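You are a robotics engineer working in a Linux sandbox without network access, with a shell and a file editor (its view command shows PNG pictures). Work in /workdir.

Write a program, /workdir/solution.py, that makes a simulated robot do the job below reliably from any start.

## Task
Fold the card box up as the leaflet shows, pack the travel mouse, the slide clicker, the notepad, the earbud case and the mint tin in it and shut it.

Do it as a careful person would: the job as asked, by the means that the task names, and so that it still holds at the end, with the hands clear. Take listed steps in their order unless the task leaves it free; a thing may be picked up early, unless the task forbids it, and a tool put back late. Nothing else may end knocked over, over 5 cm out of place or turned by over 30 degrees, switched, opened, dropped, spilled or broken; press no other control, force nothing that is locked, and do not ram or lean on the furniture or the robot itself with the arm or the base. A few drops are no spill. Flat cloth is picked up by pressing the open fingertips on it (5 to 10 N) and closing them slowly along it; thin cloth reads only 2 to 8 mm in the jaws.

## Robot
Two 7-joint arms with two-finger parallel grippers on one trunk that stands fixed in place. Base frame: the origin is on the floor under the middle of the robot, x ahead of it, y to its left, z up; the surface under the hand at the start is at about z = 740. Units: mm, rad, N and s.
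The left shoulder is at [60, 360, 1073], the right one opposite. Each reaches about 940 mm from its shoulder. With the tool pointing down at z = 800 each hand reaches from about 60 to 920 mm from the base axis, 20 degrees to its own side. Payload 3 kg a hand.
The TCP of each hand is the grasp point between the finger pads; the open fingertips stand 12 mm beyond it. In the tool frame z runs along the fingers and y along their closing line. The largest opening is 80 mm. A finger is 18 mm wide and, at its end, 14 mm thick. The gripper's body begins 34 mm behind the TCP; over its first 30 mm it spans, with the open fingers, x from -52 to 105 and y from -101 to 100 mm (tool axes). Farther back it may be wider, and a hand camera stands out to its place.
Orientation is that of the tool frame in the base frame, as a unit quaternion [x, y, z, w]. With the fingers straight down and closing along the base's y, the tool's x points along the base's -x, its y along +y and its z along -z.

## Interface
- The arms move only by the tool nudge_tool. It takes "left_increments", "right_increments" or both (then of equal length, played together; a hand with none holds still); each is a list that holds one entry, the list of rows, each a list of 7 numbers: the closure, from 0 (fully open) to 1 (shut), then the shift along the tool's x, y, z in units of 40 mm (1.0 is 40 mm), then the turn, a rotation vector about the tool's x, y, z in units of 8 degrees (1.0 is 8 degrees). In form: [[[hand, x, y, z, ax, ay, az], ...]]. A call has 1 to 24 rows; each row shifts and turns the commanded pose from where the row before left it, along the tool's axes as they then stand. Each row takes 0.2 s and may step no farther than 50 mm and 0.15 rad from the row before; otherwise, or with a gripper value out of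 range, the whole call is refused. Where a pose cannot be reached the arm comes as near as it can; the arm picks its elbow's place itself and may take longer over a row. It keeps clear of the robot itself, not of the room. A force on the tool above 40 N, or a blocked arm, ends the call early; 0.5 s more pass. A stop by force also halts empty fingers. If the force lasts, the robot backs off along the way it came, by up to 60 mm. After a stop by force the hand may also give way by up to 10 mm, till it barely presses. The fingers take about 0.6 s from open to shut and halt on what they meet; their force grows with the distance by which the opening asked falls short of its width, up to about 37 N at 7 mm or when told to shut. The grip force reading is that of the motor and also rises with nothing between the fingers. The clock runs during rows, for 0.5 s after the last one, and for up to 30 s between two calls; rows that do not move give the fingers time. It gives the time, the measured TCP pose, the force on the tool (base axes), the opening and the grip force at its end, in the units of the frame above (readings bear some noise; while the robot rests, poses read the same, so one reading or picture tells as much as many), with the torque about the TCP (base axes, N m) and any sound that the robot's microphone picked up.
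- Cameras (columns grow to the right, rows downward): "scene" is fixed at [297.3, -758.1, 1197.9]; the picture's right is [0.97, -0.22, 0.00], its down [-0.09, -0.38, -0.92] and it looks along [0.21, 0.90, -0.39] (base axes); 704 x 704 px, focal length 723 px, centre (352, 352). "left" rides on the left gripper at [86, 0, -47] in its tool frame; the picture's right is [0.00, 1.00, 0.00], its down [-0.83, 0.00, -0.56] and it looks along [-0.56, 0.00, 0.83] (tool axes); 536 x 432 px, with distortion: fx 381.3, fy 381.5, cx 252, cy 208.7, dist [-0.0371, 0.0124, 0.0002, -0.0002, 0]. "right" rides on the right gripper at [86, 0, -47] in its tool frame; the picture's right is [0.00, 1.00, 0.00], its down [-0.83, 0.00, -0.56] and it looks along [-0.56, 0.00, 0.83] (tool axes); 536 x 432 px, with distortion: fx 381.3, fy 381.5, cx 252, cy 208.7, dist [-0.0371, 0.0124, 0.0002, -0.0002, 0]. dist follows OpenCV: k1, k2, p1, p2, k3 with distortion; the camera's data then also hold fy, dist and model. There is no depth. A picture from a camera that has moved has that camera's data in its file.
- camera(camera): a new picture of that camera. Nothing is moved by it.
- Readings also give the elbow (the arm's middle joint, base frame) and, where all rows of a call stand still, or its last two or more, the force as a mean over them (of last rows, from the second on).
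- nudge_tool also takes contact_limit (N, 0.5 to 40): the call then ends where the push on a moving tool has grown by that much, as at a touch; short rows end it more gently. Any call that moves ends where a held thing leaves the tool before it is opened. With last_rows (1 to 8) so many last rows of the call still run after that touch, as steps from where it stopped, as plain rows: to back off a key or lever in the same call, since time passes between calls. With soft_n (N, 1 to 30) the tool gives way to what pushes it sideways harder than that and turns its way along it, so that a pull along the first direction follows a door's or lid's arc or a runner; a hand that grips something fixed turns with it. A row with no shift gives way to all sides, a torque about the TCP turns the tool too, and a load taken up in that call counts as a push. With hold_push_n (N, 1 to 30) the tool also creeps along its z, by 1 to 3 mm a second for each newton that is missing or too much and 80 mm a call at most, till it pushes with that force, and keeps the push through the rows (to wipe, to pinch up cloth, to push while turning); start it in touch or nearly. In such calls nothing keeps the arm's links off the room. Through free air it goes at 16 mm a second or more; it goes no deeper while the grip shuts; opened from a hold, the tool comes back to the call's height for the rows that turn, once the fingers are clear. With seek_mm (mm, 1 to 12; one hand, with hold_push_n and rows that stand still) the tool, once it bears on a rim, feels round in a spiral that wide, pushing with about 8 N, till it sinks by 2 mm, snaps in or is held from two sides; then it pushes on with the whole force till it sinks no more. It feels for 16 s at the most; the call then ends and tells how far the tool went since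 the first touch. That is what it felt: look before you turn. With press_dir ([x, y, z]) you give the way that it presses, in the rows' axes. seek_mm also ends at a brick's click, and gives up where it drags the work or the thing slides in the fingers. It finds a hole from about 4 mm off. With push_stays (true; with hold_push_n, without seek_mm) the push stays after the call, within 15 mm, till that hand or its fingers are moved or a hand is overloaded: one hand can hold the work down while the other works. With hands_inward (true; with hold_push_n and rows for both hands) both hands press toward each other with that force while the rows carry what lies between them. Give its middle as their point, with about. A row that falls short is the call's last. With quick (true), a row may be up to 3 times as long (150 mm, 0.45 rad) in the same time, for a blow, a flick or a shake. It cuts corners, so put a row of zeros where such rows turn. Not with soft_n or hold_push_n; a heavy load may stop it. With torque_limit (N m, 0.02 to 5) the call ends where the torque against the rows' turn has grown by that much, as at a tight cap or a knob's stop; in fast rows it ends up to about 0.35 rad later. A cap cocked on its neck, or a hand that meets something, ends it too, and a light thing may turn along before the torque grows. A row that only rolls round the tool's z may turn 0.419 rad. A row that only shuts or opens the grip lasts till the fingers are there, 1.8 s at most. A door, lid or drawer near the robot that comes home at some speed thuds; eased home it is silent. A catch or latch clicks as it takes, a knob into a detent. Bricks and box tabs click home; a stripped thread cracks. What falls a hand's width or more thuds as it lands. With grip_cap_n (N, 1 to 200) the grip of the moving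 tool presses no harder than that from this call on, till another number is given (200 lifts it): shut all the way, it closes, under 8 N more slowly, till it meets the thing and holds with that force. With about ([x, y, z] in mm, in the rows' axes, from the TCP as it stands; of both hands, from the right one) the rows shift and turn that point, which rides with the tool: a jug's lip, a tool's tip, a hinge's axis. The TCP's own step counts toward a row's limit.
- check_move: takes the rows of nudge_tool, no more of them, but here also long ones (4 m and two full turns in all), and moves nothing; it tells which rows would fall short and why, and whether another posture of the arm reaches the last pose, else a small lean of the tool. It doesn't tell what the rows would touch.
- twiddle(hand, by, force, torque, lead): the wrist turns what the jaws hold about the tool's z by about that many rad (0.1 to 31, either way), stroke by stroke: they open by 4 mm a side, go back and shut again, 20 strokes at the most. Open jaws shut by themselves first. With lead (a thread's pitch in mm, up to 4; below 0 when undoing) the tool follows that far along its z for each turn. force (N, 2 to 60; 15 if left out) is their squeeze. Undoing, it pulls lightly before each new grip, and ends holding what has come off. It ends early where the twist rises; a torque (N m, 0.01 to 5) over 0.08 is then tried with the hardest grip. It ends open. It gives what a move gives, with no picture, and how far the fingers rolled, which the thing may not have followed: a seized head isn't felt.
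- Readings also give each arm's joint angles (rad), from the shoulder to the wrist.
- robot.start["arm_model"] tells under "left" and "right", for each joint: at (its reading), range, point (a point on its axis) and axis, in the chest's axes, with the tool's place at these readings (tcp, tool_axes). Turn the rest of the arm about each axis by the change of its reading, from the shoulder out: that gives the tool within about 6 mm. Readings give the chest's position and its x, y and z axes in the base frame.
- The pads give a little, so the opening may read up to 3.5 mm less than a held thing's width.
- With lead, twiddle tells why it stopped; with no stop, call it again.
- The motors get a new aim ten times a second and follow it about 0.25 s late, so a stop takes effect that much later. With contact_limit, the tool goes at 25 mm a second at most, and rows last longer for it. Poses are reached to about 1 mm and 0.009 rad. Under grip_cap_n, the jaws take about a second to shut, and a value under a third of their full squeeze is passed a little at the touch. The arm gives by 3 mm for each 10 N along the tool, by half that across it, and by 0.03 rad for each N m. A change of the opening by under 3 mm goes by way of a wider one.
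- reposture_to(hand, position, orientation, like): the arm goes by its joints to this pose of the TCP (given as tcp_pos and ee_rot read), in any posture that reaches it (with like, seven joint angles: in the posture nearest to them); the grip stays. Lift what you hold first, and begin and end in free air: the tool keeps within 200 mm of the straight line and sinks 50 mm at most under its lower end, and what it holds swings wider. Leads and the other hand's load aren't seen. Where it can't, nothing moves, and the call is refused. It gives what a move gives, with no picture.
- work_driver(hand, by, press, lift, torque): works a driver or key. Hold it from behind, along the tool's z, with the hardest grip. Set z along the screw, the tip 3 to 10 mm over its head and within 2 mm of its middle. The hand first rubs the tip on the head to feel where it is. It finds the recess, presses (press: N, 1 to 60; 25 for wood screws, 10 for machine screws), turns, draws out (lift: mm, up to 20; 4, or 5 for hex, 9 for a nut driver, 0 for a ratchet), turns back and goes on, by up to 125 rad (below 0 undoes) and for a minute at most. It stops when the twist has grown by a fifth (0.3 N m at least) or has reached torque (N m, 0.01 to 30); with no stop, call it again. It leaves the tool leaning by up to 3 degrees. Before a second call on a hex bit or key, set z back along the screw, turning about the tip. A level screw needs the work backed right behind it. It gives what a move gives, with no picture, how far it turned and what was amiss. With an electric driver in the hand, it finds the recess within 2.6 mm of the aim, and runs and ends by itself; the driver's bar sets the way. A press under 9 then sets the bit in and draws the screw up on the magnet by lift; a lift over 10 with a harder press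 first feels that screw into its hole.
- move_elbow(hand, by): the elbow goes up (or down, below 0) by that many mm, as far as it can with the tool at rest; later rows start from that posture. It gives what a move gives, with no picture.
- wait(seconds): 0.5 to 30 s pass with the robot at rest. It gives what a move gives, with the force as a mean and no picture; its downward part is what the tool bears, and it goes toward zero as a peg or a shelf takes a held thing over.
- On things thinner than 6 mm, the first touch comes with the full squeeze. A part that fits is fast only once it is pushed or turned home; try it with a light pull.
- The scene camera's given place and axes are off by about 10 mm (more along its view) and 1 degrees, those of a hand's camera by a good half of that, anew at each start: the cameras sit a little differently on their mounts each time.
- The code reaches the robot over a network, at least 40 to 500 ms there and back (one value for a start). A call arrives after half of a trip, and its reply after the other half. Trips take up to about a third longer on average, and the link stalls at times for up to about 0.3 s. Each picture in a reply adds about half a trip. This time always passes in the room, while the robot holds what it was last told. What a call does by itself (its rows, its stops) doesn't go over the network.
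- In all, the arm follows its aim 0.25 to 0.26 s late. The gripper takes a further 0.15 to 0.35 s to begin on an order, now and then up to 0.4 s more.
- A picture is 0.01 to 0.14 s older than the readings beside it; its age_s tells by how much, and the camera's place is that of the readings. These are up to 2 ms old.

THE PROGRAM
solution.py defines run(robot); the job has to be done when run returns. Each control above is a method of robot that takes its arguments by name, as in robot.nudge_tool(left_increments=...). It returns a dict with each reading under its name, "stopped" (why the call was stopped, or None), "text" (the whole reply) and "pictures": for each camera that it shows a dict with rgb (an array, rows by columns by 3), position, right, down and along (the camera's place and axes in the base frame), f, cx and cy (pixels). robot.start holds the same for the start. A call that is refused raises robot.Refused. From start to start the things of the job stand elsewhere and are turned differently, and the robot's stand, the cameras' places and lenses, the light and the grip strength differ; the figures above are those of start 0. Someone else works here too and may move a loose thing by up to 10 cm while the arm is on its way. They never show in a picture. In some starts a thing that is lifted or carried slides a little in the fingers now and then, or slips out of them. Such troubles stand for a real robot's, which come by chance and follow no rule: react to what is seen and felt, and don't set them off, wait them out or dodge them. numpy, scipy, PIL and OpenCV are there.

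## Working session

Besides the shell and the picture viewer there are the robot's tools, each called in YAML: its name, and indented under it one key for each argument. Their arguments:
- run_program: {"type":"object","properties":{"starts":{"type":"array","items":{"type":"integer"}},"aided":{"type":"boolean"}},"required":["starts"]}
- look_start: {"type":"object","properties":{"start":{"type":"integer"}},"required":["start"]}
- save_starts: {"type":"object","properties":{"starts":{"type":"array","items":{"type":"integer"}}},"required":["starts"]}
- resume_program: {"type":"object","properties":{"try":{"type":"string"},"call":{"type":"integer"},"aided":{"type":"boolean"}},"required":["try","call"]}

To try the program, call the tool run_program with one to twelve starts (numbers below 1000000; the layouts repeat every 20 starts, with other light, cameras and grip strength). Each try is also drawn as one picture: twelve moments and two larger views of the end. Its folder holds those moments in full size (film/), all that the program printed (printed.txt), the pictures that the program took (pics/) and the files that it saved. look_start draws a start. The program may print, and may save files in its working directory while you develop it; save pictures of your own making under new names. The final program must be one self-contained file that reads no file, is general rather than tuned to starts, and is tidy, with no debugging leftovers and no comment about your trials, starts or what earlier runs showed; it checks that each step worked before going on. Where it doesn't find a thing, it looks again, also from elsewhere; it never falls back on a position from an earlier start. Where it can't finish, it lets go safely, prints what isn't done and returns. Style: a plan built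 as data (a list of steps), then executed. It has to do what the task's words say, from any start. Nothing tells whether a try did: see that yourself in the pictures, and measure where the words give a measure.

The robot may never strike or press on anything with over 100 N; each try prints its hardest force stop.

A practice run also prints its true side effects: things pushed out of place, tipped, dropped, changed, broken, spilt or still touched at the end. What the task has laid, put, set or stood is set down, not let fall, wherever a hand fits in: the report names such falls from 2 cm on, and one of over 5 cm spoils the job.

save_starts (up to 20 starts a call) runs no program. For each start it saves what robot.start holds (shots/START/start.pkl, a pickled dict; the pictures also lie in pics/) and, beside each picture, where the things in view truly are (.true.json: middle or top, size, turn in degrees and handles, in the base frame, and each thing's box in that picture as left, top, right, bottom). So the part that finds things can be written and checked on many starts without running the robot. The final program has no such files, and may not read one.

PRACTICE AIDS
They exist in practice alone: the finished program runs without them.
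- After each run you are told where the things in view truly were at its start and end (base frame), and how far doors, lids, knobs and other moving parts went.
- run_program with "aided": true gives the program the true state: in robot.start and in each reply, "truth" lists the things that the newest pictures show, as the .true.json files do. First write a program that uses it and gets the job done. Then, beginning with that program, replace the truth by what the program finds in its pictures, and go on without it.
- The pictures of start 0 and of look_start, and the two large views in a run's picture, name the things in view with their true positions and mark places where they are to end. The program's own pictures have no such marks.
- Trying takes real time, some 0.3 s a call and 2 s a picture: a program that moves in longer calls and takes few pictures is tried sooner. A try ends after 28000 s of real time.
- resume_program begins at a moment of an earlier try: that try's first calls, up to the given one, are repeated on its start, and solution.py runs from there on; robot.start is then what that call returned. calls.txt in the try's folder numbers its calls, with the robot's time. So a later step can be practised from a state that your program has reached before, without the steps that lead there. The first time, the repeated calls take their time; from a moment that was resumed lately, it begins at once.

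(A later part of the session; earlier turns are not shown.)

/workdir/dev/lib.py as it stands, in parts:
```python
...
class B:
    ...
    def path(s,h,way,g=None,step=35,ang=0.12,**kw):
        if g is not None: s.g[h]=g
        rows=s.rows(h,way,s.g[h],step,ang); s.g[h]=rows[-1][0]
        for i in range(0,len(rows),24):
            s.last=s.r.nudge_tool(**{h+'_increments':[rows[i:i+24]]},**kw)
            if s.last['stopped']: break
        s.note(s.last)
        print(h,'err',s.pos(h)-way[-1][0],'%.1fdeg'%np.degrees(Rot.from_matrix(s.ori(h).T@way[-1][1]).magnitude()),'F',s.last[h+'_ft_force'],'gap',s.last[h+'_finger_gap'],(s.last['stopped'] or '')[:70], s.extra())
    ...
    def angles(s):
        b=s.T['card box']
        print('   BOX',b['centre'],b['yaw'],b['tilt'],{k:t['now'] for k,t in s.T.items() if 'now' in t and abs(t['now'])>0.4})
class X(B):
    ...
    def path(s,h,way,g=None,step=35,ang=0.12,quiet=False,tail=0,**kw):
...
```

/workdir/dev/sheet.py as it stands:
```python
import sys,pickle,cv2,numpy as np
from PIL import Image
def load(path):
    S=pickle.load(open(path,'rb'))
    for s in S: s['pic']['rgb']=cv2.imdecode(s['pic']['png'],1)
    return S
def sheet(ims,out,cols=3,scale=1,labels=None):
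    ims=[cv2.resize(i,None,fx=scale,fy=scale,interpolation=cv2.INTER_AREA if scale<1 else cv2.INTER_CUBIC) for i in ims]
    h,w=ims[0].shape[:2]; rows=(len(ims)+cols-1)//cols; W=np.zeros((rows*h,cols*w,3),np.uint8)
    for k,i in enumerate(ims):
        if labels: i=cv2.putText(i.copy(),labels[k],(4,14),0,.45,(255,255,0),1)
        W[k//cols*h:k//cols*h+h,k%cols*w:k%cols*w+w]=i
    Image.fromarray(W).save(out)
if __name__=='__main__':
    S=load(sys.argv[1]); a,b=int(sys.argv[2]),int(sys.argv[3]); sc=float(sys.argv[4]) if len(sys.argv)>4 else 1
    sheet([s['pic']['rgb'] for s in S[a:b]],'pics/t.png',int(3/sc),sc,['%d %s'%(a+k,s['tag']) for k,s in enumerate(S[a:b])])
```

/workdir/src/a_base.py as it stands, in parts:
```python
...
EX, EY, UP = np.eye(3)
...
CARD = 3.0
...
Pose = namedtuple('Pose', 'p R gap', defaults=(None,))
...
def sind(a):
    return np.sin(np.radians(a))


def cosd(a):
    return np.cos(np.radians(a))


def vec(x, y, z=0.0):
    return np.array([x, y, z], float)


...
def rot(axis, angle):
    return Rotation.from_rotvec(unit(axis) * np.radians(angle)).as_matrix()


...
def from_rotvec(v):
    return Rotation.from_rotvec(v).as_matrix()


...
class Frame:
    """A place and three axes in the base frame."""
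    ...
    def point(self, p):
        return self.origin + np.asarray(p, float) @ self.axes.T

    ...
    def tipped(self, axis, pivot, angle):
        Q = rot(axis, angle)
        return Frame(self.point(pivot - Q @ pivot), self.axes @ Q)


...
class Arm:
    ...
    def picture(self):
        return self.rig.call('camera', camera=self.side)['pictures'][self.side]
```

View /workdir/pics/t.png

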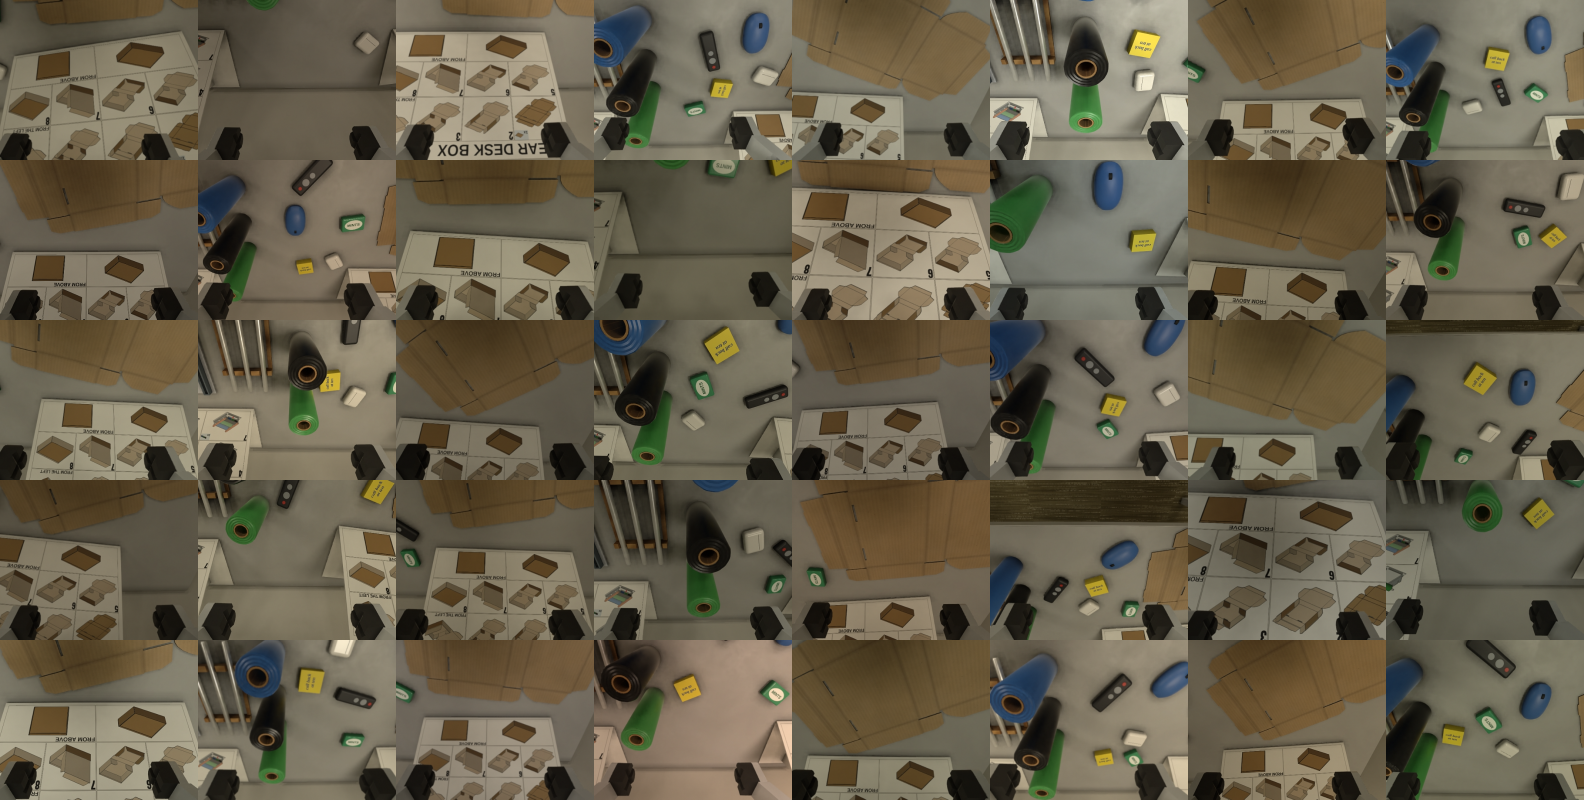

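```bash
cd /workdir; cat > /tmp/a.py <<'E'
import json,glob,numpy as np
E=[255,305,405,355,405,255,255,355,355,355,405,405,255,355,405,255,305,305,405,405]
def rectd(p,x0,x1,hy): return np.hypot(max(x0-p[0],p[0]-x1,0),max(abs(p[1])-hy,0))
for s in range(20):
    T={}
    for f in glob.glob(f'shots/{s}/pics/*.true.json'):
        j=json.load(open(f))
        for t in (j if isinstance(j,list) else j.get('things',j)): T[t['name']]=t
    rolls=[np.array(T[k]['centre'][:2]) for k in T if 'bag roll' in k]; out=[]
    for n,turns,off in (('travel mouse',(0,),0),('slide clicker',(0,),25),('notepad',(0,90),0),('earbud case',(0,90),0),('mint tin',(0,90),0)):
        if n not in T: continue
        t=T[n]; res=[]
        for turn in turns:
            best=-99
            for fl in (0,180):
              for o in (-off,0,off):
                a=np.radians(t['yaw']+turn+fl); y=np.array([np.cos(a),np.sin(a)]); x=np.array([-y[1],y[0]]); c=np.array(t['centre'][:2])+x*o
                az=np.degrees(np.arctan2(c[1]+360,c[0]-60)); hd=np.degrees(np.arctan2(-x[1],-x[0])); q=(hd-az-45+180)%360-180+45
                if not -112<q<202: continue
                d=min(min(rectd(p,-31,31,101),rectd(p,-52,105,30),np.linalg.norm(p)-48)-26 for r in rolls for p in [np.array([(r-c)@x,(r-c)@y])])
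                best=max(best,d)
            res.append(int(best))
        if min(res)<20: out.append((n,res))
    print(s,out)
E
python /tmp/a.py
cat > /tmp/b.py <<'E'
import numpy as np, itertools
from scipy.optimize import linprog
rng=np.random.default_rng(1)
IT={'mouse':(54,89,[0]),'clicker':(32,100,[0]),'pad':(50,50,[0]),'ear':(56,44,[0,1]),'tin':(60,42,[0,1])}
names=list(IT)
def boxes(cfg):
    B=[]
    for n,g,ax in cfg:
        w=IT[n][g]; l=IT[n][1-g]; B.append((np.array([w,l] if ax==0 else [l,w])/2,ax))
    return B
def sep(c1,h1,c2,h2): return np.max(np.abs(c1-c2)-h1-h2,-1)
def margin(B,P):
    m=[]
    for i,(h,ax) in enumerate(B):
        c=P[:,i]; m+=[86-np.abs(c[:,0])-h[0],c[:,1]-h[1]+67,78-c[:,1]-h[1]]
        e=np.eye(2)[ax]
        for sg in(-1,1):
            f=c+sg*e*(h[ax]+9.5); fh=e*9.5+(1-e)*10
            for j in range(i): m.append(sep(f,fh,P[:,j],B[j][0]))
            f=c+sg*e*(h[ax]+14.5); fh=e*14.5+(1-e)*11
            m+=[95-np.abs(f[:,0])-fh[0],f[:,1]-fh[1]+74]
            for sx in(-1,1): m.append(sep(f,fh,np.array([sx*68,80]),np.array([28,2])))
        if ax==1: m.append(46-c[:,1])
        for j in range(i): m.append(sep(c,h,P[:,j],B[j][0]))
    return np.array(m)
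res=[]
import time; t0=time.time()
while time.time()-t0<200:
    cfg=[(n,rng.choice(IT[n][2]),rng.integers(2)) for n in rng.permutation(names)]; B=boxes(cfg)
    P=rng.uniform(-55,55,(300,5,2)); f=lambda P:-np.log(np.exp(-margin(B,P)/2).sum(0))*2
    v=f(P)
    for it in range(140):
        Q=P+rng.normal(size=P.shape)*25*.972**it*(rng.random((len(P),5,1))<.4); w=f(Q); k=w>v; P[k]=Q[k]; v[k]=w[k]
        if it in(30,60,90): k=np.argsort(-v)[:len(P)//3]; P=np.tile(P[k],(2,1,1)); v=np.tile(v[k],2)
    k=v.argmax(); res.append((margin(B,P)[:,k].min(),[(str(n),IT[n][g],'XY'[ax],*P[k,i].round().astype(int).tolist()) for i,(n,g,ax) in enumerate(cfg)]))
res.sort(reverse=True); print(len(res))
for r in res[:10]: print(round(r[0],1),r[1])
E
python /tmp/b.py
```

```text
0 [('slide clicker', [0])]
1 []
2 [('slide clicker', [-15]), ('notepad', [0, -3])]
3 []
4 [('travel mouse', [18])]
5 [('mint tin', [-26, 18])]
6 [('travel mouse', [5]), ('slide clicker', [1])]
7 []
8 [('slide clicker', [-14]), ('notepad', [-2, -26])]
9 [('notepad', [3, 20]), ('earbud case', [-24, -26]), ('mint tin', [14, -20])]
10 []
11 []
12 [('slide clicker', [-16])]
13 [('notepad', [-8, -7]), ('earbud case', [48, 6])]
14 [('slide clicker', [4])]
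15 [('notepad', [9, 12])]
16 [('notepad', [3, -13]), ('earbud case', [57, 9])]
17 [('notepad', [-26, -5]), ('earbud case', [-8, -7])]
18 []
19 [('notepad', [-14, -13])]
1465
0.1 [('clicker', 32, 'X', 20, -15), ('tin', 60, 'X', 35, 56), ('pad', 50, 'Y', 61, -13), ('mouse', 54, 'Y', -41, -15), ('ear', 44, 'X', -40, 47)]
0.0 [('clicker', 32, 'X', 20, -16), ('pad', 50, 'Y', 61, -12), ('mouse', 54, 'Y', -41, -17), ('ear', 44, 'X', -40, 43), ('tin', 60, 'X', 33, 55)]
-0.4 [('mouse', 54, 'X', -16, 32), ('tin', 60, 'Y', -64, 18), ('ear', 56, 'X', 35, -45), ('clicker', 32, 'X', 47, 28), ('pad', 50, 'X', -39, -40)]
-0.5 [('clicker', 32, 'Y', 32, -7), ('pad', 50, 'X', 41, 39), ('tin', 60, 'X', 7, -45), ('ear', 56, 'Y', -62, -16), ('mouse', 54, 'Y', -30, 43)]
-0.6 [('ear', 56, 'X', 37, 56), ('mouse', 54, 'X', -40, -21), ('clicker', 32, 'X', 23, -16), ('pad', 50, 'X', -37, 50), ('tin', 60, 'Y', 61, -15)]
-0.6 [('clicker', 32, 'X', 45, 28), ('mouse', 54, 'Y', -19, 10), ('ear', 56, 'X', 33, -45), ('tin', 60, 'X', -26, 58), ('pad', 50, 'X', -41, -41)]
-0.8 [('pad', 50, 'X', 38, -42), ('clicker', 32, 'X', -24, -16), ('tin', 60, 'Y', -64, -6), ('mouse', 54, 'X', 40, 30), ('ear', 56, 'X', -37, 56)]
-0.9 [('clicker', 32, 'Y', 36, 6), ('tin', 60, 'X', 36, -42), ('ear', 56, 'X', -37, 49), ('pad', 50, 'X', 39, 50), ('mouse', 54, 'X', -40, -22)]
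-1.0 [('pad', 50, 'X', 40, 49), ('mouse', 54, 'X', 40, -22), ('clicker', 32, 'X', -47, 29), ('ear', 56, 'X', -35, -44), ('tin', 60, 'Y', -9, 31)]
-1.0 [('clicker', 32, 'Y', -37, 3), ('tin', 60, 'X', -36, -42), ('ear', 44, 'X', -42, 47), ('pad', 50, 'X', 28, 51), ('mouse', 54, 'X', 40, -22)]
```

```bash
cd /workdir; cat > src/b_sight.py <<'E'


# ---------------------------------------------------------------- pictures

def ramp(value, low, high):
    return np.clip((value - low) / (high - low), 0, 1)


def resample(loop, spacing):
    """Points along a closed polygon, about `spacing` apart, with the unit vectors of their sides."""
    sides = np.roll(loop, -1, 0) - loop
    lengths = np.linalg.norm(sides, axis=1)
    ends = np.cumsum(lengths)
    along = np.arange(spacing / 2, ends[-1], spacing)
    side = np.searchsorted(ends, along)
    direction = sides[side] / lengths[side, None]
    return loop[side] + direction * (along - ends[side] + lengths[side])[:, None], direction


class Lens:
    """What is learnt about a hand's camera: how it sits on its mount, and how it shows grey."""

    def __init__(self):
        self.mount = np.zeros(6)        # turn (degrees) and shift, in the camera's axes
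        self.grey = None

    def learn_grey(self, rgb):
        pixels = cv2.blur(rgb, (5, 5))[::4, ::4].reshape(-1, 3)
        pixels = pixels[(pixels[:, 1] > np.median(pixels[:, 1])) & (pixels.max(1) < 245)]
        tints = np.log(pixels / pixels[:, 1:2])
        tint = vec(0.02, 0, -0.12)
        for radius in (0.2, 0.15, 0.12, 0.1, 0.08):
            near = np.linalg.norm(tints - tint, axis=1) < radius
            tint = np.median(tints[near], 0) if near.any() else tint
        self.grey = np.exp(tint).astype(np.float32)


class View:
    """A hand camera's picture, white-balanced, with the means to project into it."""

    def __init__(self, picture, lens, hand):
        self.camera, self.lens, self.hand = picture, lens, hand
        rgb = picture['rgb'].astype(np.float32) + 2
        if lens.grey is None:
            lens.learn_grey(rgb)
        self.sharp = cv2.GaussianBlur(rgb, (0, 0), 0.7) / lens.grey
        self.soft = np.log(cv2.GaussianBlur(rgb, (0, 0), 1.2) / lens.grey)
        self.maps = {}
        self.free = np.ones(rgb.shape[:2], np.float32)
        for side in (-1, 1):
            finger = [(x, side * (hand.gap / 2 + y), z) for x in (-15, 15)
                      for y, z in ((-4, 16), (19, 16), (-4, -30), (50, -30))]
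            corners = self.project(Frame(hand.p, hand.R).point(finger))
            cv2.fillConvexPoly(self.free, cv2.convexHull(corners.astype(np.int32)), 0)

    def frame(self, mount=None):
        mount = self.lens.mount if mount is None else mount
        axes = np.column_stack([self.camera[k] for k in ('right', 'down', 'along')])
        return Frame(self.camera['position'] + axes @ mount[3:], axes @ from_rotvec(np.radians(mount[:3])))

    def project(self, points, mount=None):
        c = self.camera
        p = self.frame(mount).local(points)
        depth = np.maximum(p[..., 2], 5)
        x, y = p[..., 0] / depth, p[..., 1] / depth
        k1, k2, p1, p2, k3 = c.get('dist', np.zeros(5))
        r2 = np.minimum(x * x + y * y, 1.5)
        radial = 1 + r2 * (k1 + r2 * (k2 + r2 * k3))
        x, y = (x * radial + 2 * p1 * x * y + p2 * (r2 + 2 * x * x),
                y * radial + 2 * p2 * x * y + p1 * (r2 + 2 * y * y))
        return np.stack([c['cx'] + c['f'] * x, c['cy'] + c.get('fy', c['f']) * y], -1)

    def onto(self, points, height):
        """Where the rays through these points meet the level plane at `height`."""
        eye = self.frame().origin
        return eye + (points - eye) * ((height - eye[2]) / np.minimum(points[..., 2:] - eye[2], -1))

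    @staticmethod
    def sample(image, uv):
        uv = np.asarray(uv, np.float32)
        values = cv2.remap(image, uv.reshape(-1, uv.shape[-2], 2), None, cv2.INTER_LINEAR)
        return values.reshape(uv.shape[:-1])

    def hue(self, name):
        """Two images for a colour: one with its sharp edges, one that steps by about 1 onto it."""
        if name not in self.maps:
            r, g, b = cv2.split(self.sharp)
            red, light, blue = cv2.split(self.soft)
            red, blue = red - light, blue - light
            self.maps[name] = {
                'card': lambda: (r - b, ramp(red, 0.05, 0.11) * ramp(-blue, 0.08, 0.18) * ramp(blue - 2 * -red, -0.55, -0.4)),
                'blue': lambda: (b - r, ramp(blue - red, 0.15, 0.45)),
                'yellow': lambda: (g - b, ramp(-blue - 2 * red, 0.25, 0.55)),
                'green': lambda: (g - r, ramp(-red, 0.08, 0.25) * ramp(-blue, -0.25, -0.15)),
                'black': lambda: (-g, -light / 0.7),
                'white': lambda: (b, (light + blue) / 0.3),
            }[name]()
        return self.maps[name]

    def plan(self, image, corner, cells, cell, height):
        """The image laid out on a level plane (rows along x), and which of its cells are seen."""
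        x, y = np.meshgrid(*(corner[k] + cell * np.arange(cells[k]) for k in (0, 1)), indexing='ij')
        uv = self.project(np.dstack([x, y, np.full(x.shape, height)]))
        return self.sample(image, uv), self.sample(self.free, uv) > 0.99


# ---------------------------------------------------------------- shapes

class Shape:
    """A body of known form and colour. Its state is x, y, yaw, the height it rests at, and any fold angles."""

    def __init__(self, colour, state):
        self.colour, self.state = colour, np.array(state, float)

    @property
    def frame(self):
        return self.parts(self.state)[0]

    def parts(self, state):
        return [Frame(vec(state[0], state[1], state[3]), rot(UP, state[2]))]

    def faces(self, eye):
        """The polygons that make up the shape as seen from `eye`, one for each part, in that part's axes."""
        raise NotImplementedError

    def rim(self, view):
        """Points on the visible outline: their parts, places on them, pixels and outward normals."""
        frames, rows = self.parts(self.state), []
        body = np.zeros(view.free.shape, np.float32)
        for part, face in enumerate(self.faces(view.frame().origin)):
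            local, direction = resample(face, 3.0)
            uv = view.project(frames[part].point(local))
            tangent = view.project(frames[part].point(local + 0.5 * direction)) - uv
            normal = tangent[:, ::-1] * (1, -1) / (np.linalg.norm(tangent, axis=1)[:, None] + 1e-9)
            normal *= np.sign(cv2.contourArea(uv.astype(np.float32), oriented=True))
            cv2.fillPoly(body, [np.round(uv * 8).astype(np.int32)], 1, shift=3)
            rows.append((np.full(len(uv), part), local, uv, normal, np.linalg.norm(tangent, axis=1)))
        part, local, uv, normal, length = (np.concatenate(column) for column in zip(*rows))
        across = uv[:, None] + normal[:, None] * np.array([-4.0, 3, 6, 9])[:, None]
        keep = (view.sample(body, across)[:, 1:].max(1) < 0.1) & (view.sample(view.free, across).min(1) > 0.99) & (length > 0.1)
        return part[keep], local[keep], uv[keep], normal[keep]

    def match(self, view, reach):
        """Pair the outline with the nearest edges of the shape's colour, up to `reach` pixels off."""
        part, local, uv, normal = self.rim(view)
        if not len(uv):
            return part, local, uv, normal, np.zeros(0, bool)
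        offsets = np.arange(-reach - 4.0, reach + 5)
        across = uv[:, None] + normal[:, None] * offsets[:, None]
        sharp, like = (view.sample(image, across) for image in view.hue(self.colour))
        free = view.sample(view.free, across) > 0.99
        slope = sharp[:, 2:-4] - sharp[:, 4:-2]
        true_edge = (like[:, :-8] + like[:, 1:-7] - like[:, 7:-1] - like[:, 8:] > 0.9) & free[:, :-8] & free[:, 8:]
        true_edge &= (slope[:, 1:-1] >= slope[:, :-2]) & (slope[:, 1:-1] > slope[:, 2:])
        merit = slope[:, 1:-1] * true_edge * np.exp(-0.5 * (offsets[4:-4] / reach) ** 2)
        best, each = merit.argmax(1), np.arange(len(uv))
        before, peak, after = (slope[each, best + k] for k in range(3))
        fraction = np.clip(0.5 * (before - after) / np.minimum(before - 2 * peak + after, -1e-6), -1, 1)
        edge = uv + normal * (offsets[4:-4][best] + fraction)[:, None]
        return part, local, edge, normal, merit.max(1) > 0

    def place(self, state, part, local):
        frames = self.parts(state)
        axes, origins = np.array([f.axes for f in frames]), np.array([f.origin for f in frames])
        return np.einsum('nij,nj->ni', axes[part], local) + origins[part]

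    def fit(self, views, spread, reaches=(16, 10, 6, 4, 3), calibrate=False):
        """Move the state, within its `spread`, till the outline lies on the edges in the views.

        With `calibrate` the cameras' mounts are fitted too. Returns the share of the outline
        that was matched and the standard errors of the state.
        """
        lenses = list({id(view.lens): view.lens for view in views}.values()) if calibrate else []
        size = len(self.state)
        prior = np.concatenate([self.state] + [np.zeros(6) for _ in lenses])
        spread = np.concatenate([spread] + [(0.7, 0.7, 0.7, 6, 6, 6) for _ in lenses])
        values = np.concatenate([self.state] + [lens.mount for lens in lenses])
        free = np.flatnonzero(spread)

        def misfit(values):
            mounts = {id(lens): values[size + 6 * k:size + 6 * k + 6] for k, lens in enumerate(lenses)}
            return np.concatenate([
                ((view.project(self.place(values[:size], part[ok], local[ok]), mounts.get(id(view.lens))) - edge[ok]) * normal[ok]).sum(1)
                for view, (part, local, edge, normal, ok) in zip(views, matches)])

        for reach in reaches:
            matches = [self.match(view, reach) for view in views]
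            error = misfit(values)
            slopes = np.column_stack([(misfit(values + 0.05 * np.eye(len(values))[k]) - error) / 0.05 for k in free])
            change = np.zeros(len(free))
            for scale in (1.0, 0.5, 0.3, 0.25):
                weight = 0.25 / (1 + ((error + slopes @ change) / max(1.0, scale * reach)) ** 2) ** 2
                normal_matrix = (slopes.T * weight) @ slopes + np.diag(spread[free] ** -2.0)
                change = np.linalg.solve(normal_matrix, (prior - values)[free] / spread[free] ** 2 - (slopes.T * weight) @ error)
            values[free] += change
            self.state = values[:size].copy()
            for k, lens in enumerate(lenses):
                lens.mount = values[size + 6 * k:size + 6 * k + 6].copy()
        doubt = np.zeros(len(values))
        doubt[free] = np.sqrt(np.diag(np.linalg.inv(normal_matrix)))
        outline = sum(len(match[0]) for match in matches)
        return (np.abs(misfit(values)) < 2).sum() / max(outline, 25), doubt[:size]

    def search(self, view, radius, turns, cell, count=1):
        """The `count` states near the present one whose outlines best cover patches of the shape's colour."""
        present, height, found = self.state.copy(), self.state[3], []
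        half = int(self.size / cell) + 8
        wide = int(radius / cell)
        like, seen = view.plan(view.hue(self.colour)[1], present[:2] - (wide + half) * cell, [2 * (wide + half) + 1] * 2, cell, height)
        if self.colour in ('black', 'white'):
            like = like - np.median(like[seen]) if seen.any() else like
        else:
            like = cv2.morphologyEx(like, cv2.MORPH_CLOSE, np.ones((15, 15))) if self.colour == 'green' else like
        like = ((np.clip(like, 0, 1) * 2 - 1) * seen).astype(np.float32)
        for turn in turns:
            self.state[2] = present[2] + turn
            body = np.zeros((2 * half + 1,) * 2, np.float32)
            for frame, face in zip(self.parts(self.state), self.faces(view.frame().origin)):
                cells = (view.onto(frame.point(face), height)[:, :2] - present[:2]) / cell + half
                cv2.fillPoly(body, [np.round(cells[:, ::-1] * 8).astype(np.int32)], 1, shift=3)
            ring = cv2.dilate(body, np.ones((9, 9))) - body
            found.append(cv2.matchTemplate(like, body / body.sum() - ring / ring.sum(), cv2.TM_CCORR))
        self.state = present
        found, states = np.array(found), []
        for _ in range(count):
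            k, i, j = np.unravel_index(found.argmax(), found.shape)
            states.append(present + np.r_[(i - wide) * cell, (j - wide) * cell, turns[k], np.zeros(len(present) - 3)])
            found[:, max(i - 8, 0):i + 9, max(j - 8, 0):j + 9] = -np.inf
        return states


class Solid(Shape):
    """A convex thing, given by points on its surface."""

    def __init__(self, colour, points, state):
        super().__init__(colour, state)
        self.points = points
        self.size = 1.5 * np.linalg.norm(points, axis=1).max()

    def faces(self, eye):
        eye = self.frame.local(eye)
        flat = (self.points - eye)[:, :2] / np.maximum(eye[2] - self.points[:, 2:], 1)
        return [self.points[cv2.convexHull(flat.astype(np.float32), returnPoints=False)[:, 0]]]


def rounded_block(size, radii):
    """Surface points of a block that stands on z = 0, its corners rounded with these three radii."""
    size, radii = np.array(size, float), np.array(radii, float)
    rays = np.array([(cosd(a) * cosd(e), sind(a) * cosd(e), sind(e))
                     for a in np.arange(7.5, 360, 15) for e in (-80, -50, -25, -5, 5, 25, 50, 80)])
    return np.sign(rays) * (size / 2 - radii) + rays * radii + UP * size[2] / 2


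# ---------------------------------------------------------------- the blank

Panel = namedtuple('Panel', 'parent crease out length outline')


def mirrored(half):
    return half + [(-x, y) for x, y in half[::-1]]


def blank_panels():
    """The blank as it lies flat: each panel's parent, a point of its crease, its direction, length and outline."""
    panels = {
        'floor': Panel(None, None, None, None, mirrored([(96.5, -81.5), (96.5, 81.3)])),
        'front wall': Panel('floor', vec(0, -81.5), -EY, 49.9, mirrored([(98, -131.4), (98, -81.5)])),
        'wall top': Panel('front wall', vec(0, -131.4), -EY, 6.0, mirrored([(94.3, -137.4), (94.3, -131.4)])),
        'inner wall': Panel('wall top', vec(0, -137.4), -EY, 48.1, mirrored(
            [(34.5, -185.5), (36.5, -188.3), (69, -188.3), (71, -185.5), (94.3, -185.5), (94.3, -137.4)])),
        'back wall': Panel('floor', vec(0, 81.3), EY, 49.2, mirrored([(96, 81.3), (96, 130.5)])),
        'lid': Panel('back wall', vec(0, 130.5), EY, 152.5, mirrored([(92.5, 130.5), (92.5, 283)])),
        'lid flap': Panel('lid', vec(0, 283), EY, 40.0, mirrored([(87, 283), (75.5, 323)])),
    }
    for name, s in (('near', -1), ('far', 1)):
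        for part, parent, crease, out, length, outline in (
                ('side', 'floor', (96.5, 0), s * EX, 48.5, [(96.5, -79.8), (145, -79.8), (145, 79.8), (96.5, 79.8)]),
                ('front ear', name + ' side', (96.5, -79.8), -EY, 58.0,
                 [(99.5, -79.8), (99.5, -138.5), (134, -138.5), (143, -119), (143, -79.8)]),
                ('back ear', name + ' side', (96.5, 79.8), EY, 55.0,
                 [(99.5, 79.8), (99.5, 135), (133.5, 135), (143, 116), (143, 79.8)]),
                ('wing', 'lid', (92.5, 215), s * EX, 40.5,
                 [(92.5, 137), (100, 139), (108, 144), (116, 152), (125, 165.5), (133, 183), (133, 261), (92.5, 276)])):
            panels[f'{name} {part}'] = Panel(parent, vec(s * crease[0], crease[1]), out, length,
                                             [(s * x, y) for x, y in outline])
    return panels


PANELS = blank_panels()
FOLD = {name: k + 3 for k, name in enumerate(PANELS) if k}


class Box(Shape):
    """The card box at any stage of folding."""

    size = 360.0

    def __init__(self, x, y, table):
        super().__init__('card', [x, y, 0, table] + [0] * len(FOLD))

    def __getitem__(self, panel):
        return self.state[FOLD[panel]]

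    def __setitem__(self, panel, angle):
        self.state[FOLD[panel]] = angle

    def parts(self, state):
        frames = {'floor': super().parts(state)[0]}
        for name, k in FOLD.items():
            panel = PANELS[name]
            axis = vec(panel.out[1], -panel.out[0])
            frames[name] = frames[panel.parent].tipped(axis, panel.crease + UP * CARD / 2, state[k])
        return list(frames.values())

    def faces(self, eye):
        return [np.array([(x, y, CARD * (frame.local(eye)[2] > CARD / 2)) for x, y in panel.outline])
                for frame, panel in zip(self.parts(self.state), PANELS.values())]
E
cat > dev/vis.py <<'E'
import sys,glob,time,pickle; sys.path.insert(0,'/workdir/dev')
import sheet as sh
exec(open('/workdir/src/a_base.py').read()+open('/workdir/src/b_sight.py').read())
np.set_printoptions(precision=2,suppress=True,linewidth=220)
def views(path,lenses=None):
    S=sh.load(path); lenses=lenses or {'left':Lens(),'right':Lens()}
    for s in S: s['v']=View(s['pic'],lenses[s['side']],Pose(s['p'],s['R'],s['gap']))
    return S,lenses
def draw(v,shapes,reach=3,gain=1.3):
    im=np.clip(v.camera['rgb']*gain*(0.6+0.4*v.free[...,None]),0,255).astype(np.uint8)
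    for s in shapes:
        _,_,uv,_=s.rim(v); _,_,e,n,ok=s.match(v,reach)
        for p,q,k,m in zip(uv,e,ok,n):
            cv2.circle(im,tuple(int(round(a)) for a in p),1,(0,255,0) if k and abs((p-q)@m)<2 else (255,0,0),-1)
    return im
E
cat > /tmp/a.py <<'E'
exec(open('/workdir/dev/vis.py').read())
ims=[]
for r in sorted(glob.glob('runs/052*')):
    S,ln=views(r+'/shots.pkl'); t=S[0]['truth']['card box']; print(r,t['centre'],t['yaw'],[l.grey for l in ln.values()])
    b=Box(500,200,740); t0=time.time(); b.state=b.search(S[1]['v'],250,np.arange(-180,180,4.),5)[0]; print(b.state[:3],time.time()-t0)
    sp=np.zeros(len(b.state)); sp[:3]=20,20,5
    print(b.fit([S[1]['v']],sp)[0],b.state[:3],time.time()-t0)
    V=[s['v'] for s in S[1:9]]; sp[3]=5
    q,d=b.fit(V,sp,(30,20,12,8,5,4,3,3),True); print(q,b.state[:4],d[:4],[l.mount for l in ln.values()],time.time()-t0)
    e=[]
    for v in V:
        _,_,uv,_=b.rim(v); _,_,ed,n,ok=b.match(v,3); x=((ed-uv)*n).sum(1)[ok]; e.append((round(x.mean(),2),round(x.std(),2)))
    print(np.array(e).T)
    ims+=[draw(V[k],[b]) for k in (0,1,7)]
sh.sheet(ims,'pics/t.png',3)
E
python /tmp/a.py
```

```text
runs/052_start22 [589.0, 266.0, 741.0] -25.0 [array([1.07, 1.  , 0.86], dtype=float32), array([0.98, 1.  , 0.89], dtype=float32)]
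[590. 275. -24.] 0.3000028133392334
0.5526992287917738 [590.53 277.19 -24.55] 0.33339524269104004
0.9452380952380952 [589.53 266.99 -25.16 740.23] [0.1  0.12 0.07 0.72] [array([-0.23, -0.43,  0.55, -4.21, -0.4 , -7.88]), array([-0.3 , -0.56, -0.58, -0.68,  0.03,  8.53])] 0.9612140655517578
[[-0.2  -0.33  0.21 -0.08  0.06 -0.05 -0.32 -0.08]
 [ 0.72  0.64  0.37  0.46  0.84  0.93  0.8   0.83]]
runs/052_start32 [441.0, 241.0, 741.0] 15.0 [array([0.97, 1.  , 0.89], dtype=float32), array([1.02, 1.  , 0.87], dtype=float32)]
[440. 240.  16.] 0.27334141731262207
0.968 [439.62 241.04  14.8 ] 0.3052380084991455
0.9506493506493506 [441.62 241.02  14.91 741.8 ] [0.09 0.12 0.09 0.75] [array([-0.44,  0.09, -0.07, -0.62, -1.2 , -0.48]), array([ 0.12,  0.48, -0.69,  1.07,  4.54, -4.78])] 0.9088470935821533
[[-0.28 -0.01 -0.04 -0.14 -0.15 -0.28 -0.31  0.11]
 [ 0.68  0.6   0.47  0.49  0.92  0.78  0.84  0.92]]
runs/052_start9 [511.0, 232.0, 741.0] 30.0 [array([1.06, 1.  , 0.85], dtype=float32), array([1.05, 1.  , 0.84], dtype=float32)]
[505. 230.  28.] 0.26751089096069336
0.4099099099099099 [507.71 233.61  30.14] 0.299025297164917
0.9115836597649692 [510.71 232.75  30.22 741.51] [0.09 0.16 0.11 0.82] [array([-0.06,  0.2 , -0.23,  1.01,  3.57,  7.05]), array([ 0.06,  0.21, -1.12,  2.44,  1.5 , 15.05])] 0.8873114585876465
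[[-0.2  -0.05  0.02 -0.25 -0.01 -0.05 -0.17  0.14]
 [ 0.69  0.67  0.47  0.49  0.79  0.58  0.81  0.95]]
```

View /workdir/pics/t.png

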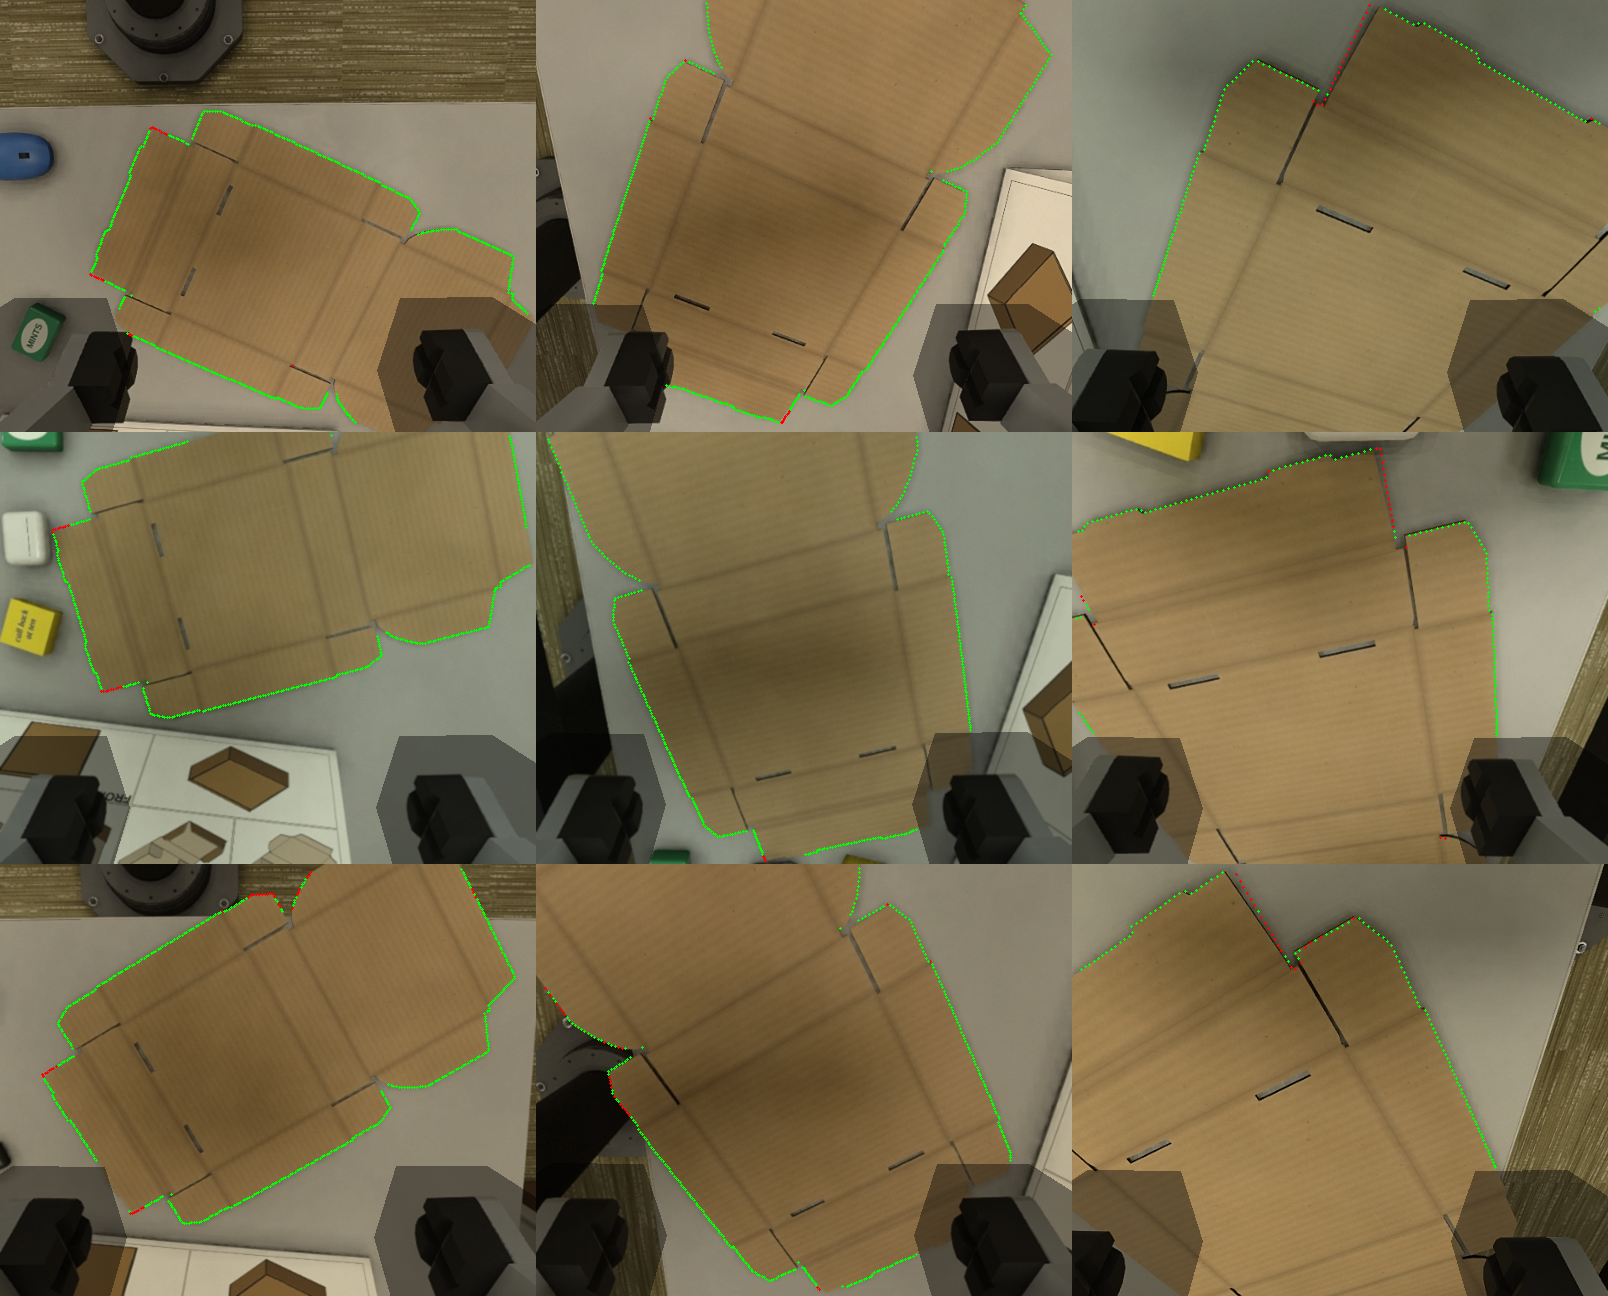

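```bash
cd /workdir; sed -i 's/for x in (-15, 15)$/for x in (-11, 11)/; s/for y, z in ((-4, 16), (19, 16), (-4, -30), (50, -30))/for y, z in ((-2, 14), (17, 14), (-2, -30), (45, -30))/' src/b_sight.py; cat > /tmp/a.py <<'E'
exec(open('/workdir/dev/vis.py').read())
D=[]
for r in sorted(glob.glob('runs/052*')):
    S,ln=views(r+'/shots.pkl'); t=S[0]['truth']['card box']; b=Box(*t['centre'][:2],740); b.state[2]=t['yaw']; D.append((b,[s['v'] for s in S[1:] if s['tag'][0] in 'LR'],ln,t))
names=list(PANELS)
key=lambda n,k:(n.replace('near','far'),k) if n.split()[0] in('near','far') else (n,min(k,len(PANELS[n].outline)-1-k))
V={key(n,k):np.array([abs(x),y],float) for n,p in PANELS.items() for k,(x,y) in enumerate(p.outline)}; V0={k:v.copy() for k,v in V.items()}; idx={k:i for i,k in enumerate(V)}
for it in range(6):
    A=[];B=[]
    for b,Vs,ln,t in D:
        sp=np.zeros(len(b.state)); sp[:3]=20,20,5
        q,d=b.fit(Vs,sp,(30,20,12,8,5,4,3,3) if it==0 else (3,3),True)
        for v in Vs:
            part,local,e,n,ok=b.match(v,4)
            for p,l,ed,nn in zip(part[ok],local[ok],e[ok],n[ok]):
                O=np.array(PANELS[names[p]].outline,float); Sd=np.roll(O,-1,0)-O; u=np.clip(((l[:2]-O)*Sd).sum(1)/(Sd**2).sum(1),0,1); k=np.argmin(np.linalg.norm(O+Sd*u[:,None]-l[:2],axis=1))
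                uv=v.project(b.frame.point(l+np.array([[0,0,0],EX,EY]))); g=(uv[1:]-uv[0])@nn*[np.sign(l[0]),1]; row=np.zeros(2*len(V))
                for kk,w in ((k,1-u[k]),((k+1)%len(O),u[k])): i=idx[key(names[p],kk)]; row[2*i:2*i+2]+=g*w
                A.append(row); B.append((ed-uv[0])@nn)
        if it in(0,5): print(q,b.state[:4],t['centre'],[l.mount for l in ln.values()])
    A=np.array(A);B=np.array(B); w=1/(1+(B/2)**2); off=np.concatenate([V[k]-V0[k] for k in V])
    x=np.linalg.solve((A.T*w)@A+np.eye(len(off))*2,(A.T*w)@B-2*off); print(B.std())
    for k in V: V[k]=V[k]+x[2*idx[k]:2*idx[k]+2]
    for n,p in PANELS.items(): PANELS[n]=p._replace(outline=[(np.sign(x)*V[key(n,k)][0],V[key(n,k)][1]) for k,(x,y) in enumerate(p.outline)])
for n in names:
    if 'near' not in n: print(n,[np.round(V[k],1).tolist() for k in V if k[0]==n])
E
python /tmp/a.py
```

```text
0.9454787234042553 [589.52 266.99 -25.17 740.  ] [589.0, 266.0, 741.0] [array([-0.24, -0.42,  0.56, -4.25, -0.61, -7.64]), array([-0.34, -0.65, -0.62, -0.21, -0.28,  8.83])]
0.9479571984435797 [441.61 241.06  14.88 740.  ] [441.0, 241.0, 741.0] [array([-0.46,  0.09, -0.02, -0.63, -1.83,  1.4 ]), array([ 0.03,  0.47, -0.67,  1.16,  3.28, -3.08])]
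0.9117336152219874 [510.72 232.83  30.24 740.  ] [511.0, 232.0, 741.0] [array([-0.17,  0.22, -0.23,  0.93,  2.38,  8.54]), array([-0.01,  0.24, -1.15,  2.29,  0.52, 16.55])]
0.7933498153137055
0.4166102837347663
0.3710328655827621
0.36431241789799346
0.36997603782382554
0.9942273534635879 [589.39 267.25 -25.3  740.  ] [589.0, 266.0, 741.0] [array([-0.25, -0.19,  0.7 , -5.91, -0.77, -7.67]), array([-0.37, -0.58, -0.47, -0.62, -0.21,  9.17])]
0.9970501474926253 [441.69 241.12  15.1  740.  ] [441.0, 241.0, 741.0] [array([-0.39,  0.27, -0.26, -1.72, -1.33,  1.46]), array([ 0.09,  0.57, -0.91,  0.54,  3.84, -3.09])]
0.9508196721311475 [510.69 232.99  30.44 740.  ] [511.0, 232.0, 741.0] [array([-0.05,  0.38, -0.47, -0.25,  3.13,  8.41]), array([ 0.02,  0.33, -1.35,  1.97,  0.78, 16.71])]
0.36768962457142534
floor [[96.5, -81.5], [96.5, 81.3]]
front wall [[98.0, -132.3], [98.0, -81.5]]
wall top [[93.7, -137.4], [94.1, -131.4]]
inner wall [[35.4, -185.0], [37.4, -188.0], [68.4, -188.0], [71.0, -185.0], [90.8, -185.0], [93.6, -137.4]]
back wall [[96.0, 81.3], [96.0, 130.5]]
lid [[92.7, 130.5], [92.8, 283.4]]
lid flap [[87.2, 283.0], [75.3, 323.9]]
far side [[96.5, -79.8], [145.2, -79.8], [145.2, 78.7], [96.5, 78.7]]
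far front ear [[99.5, -79.8], [99.5, -138.8], [133.3, -138.8], [143.3, -118.8], [143.2, -79.8]]
far back ear [[99.5, 79.8], [99.5, 134.0], [133.2, 133.9], [143.2, 114.3], [143.3, 79.8]]
far wing [[92.7, 136.0], [100.3, 137.8], [108.6, 143.5], [116.2, 151.9], [124.9, 165.5], [132.7, 181.7], [132.8, 260.4], [92.6, 276.3]]
```

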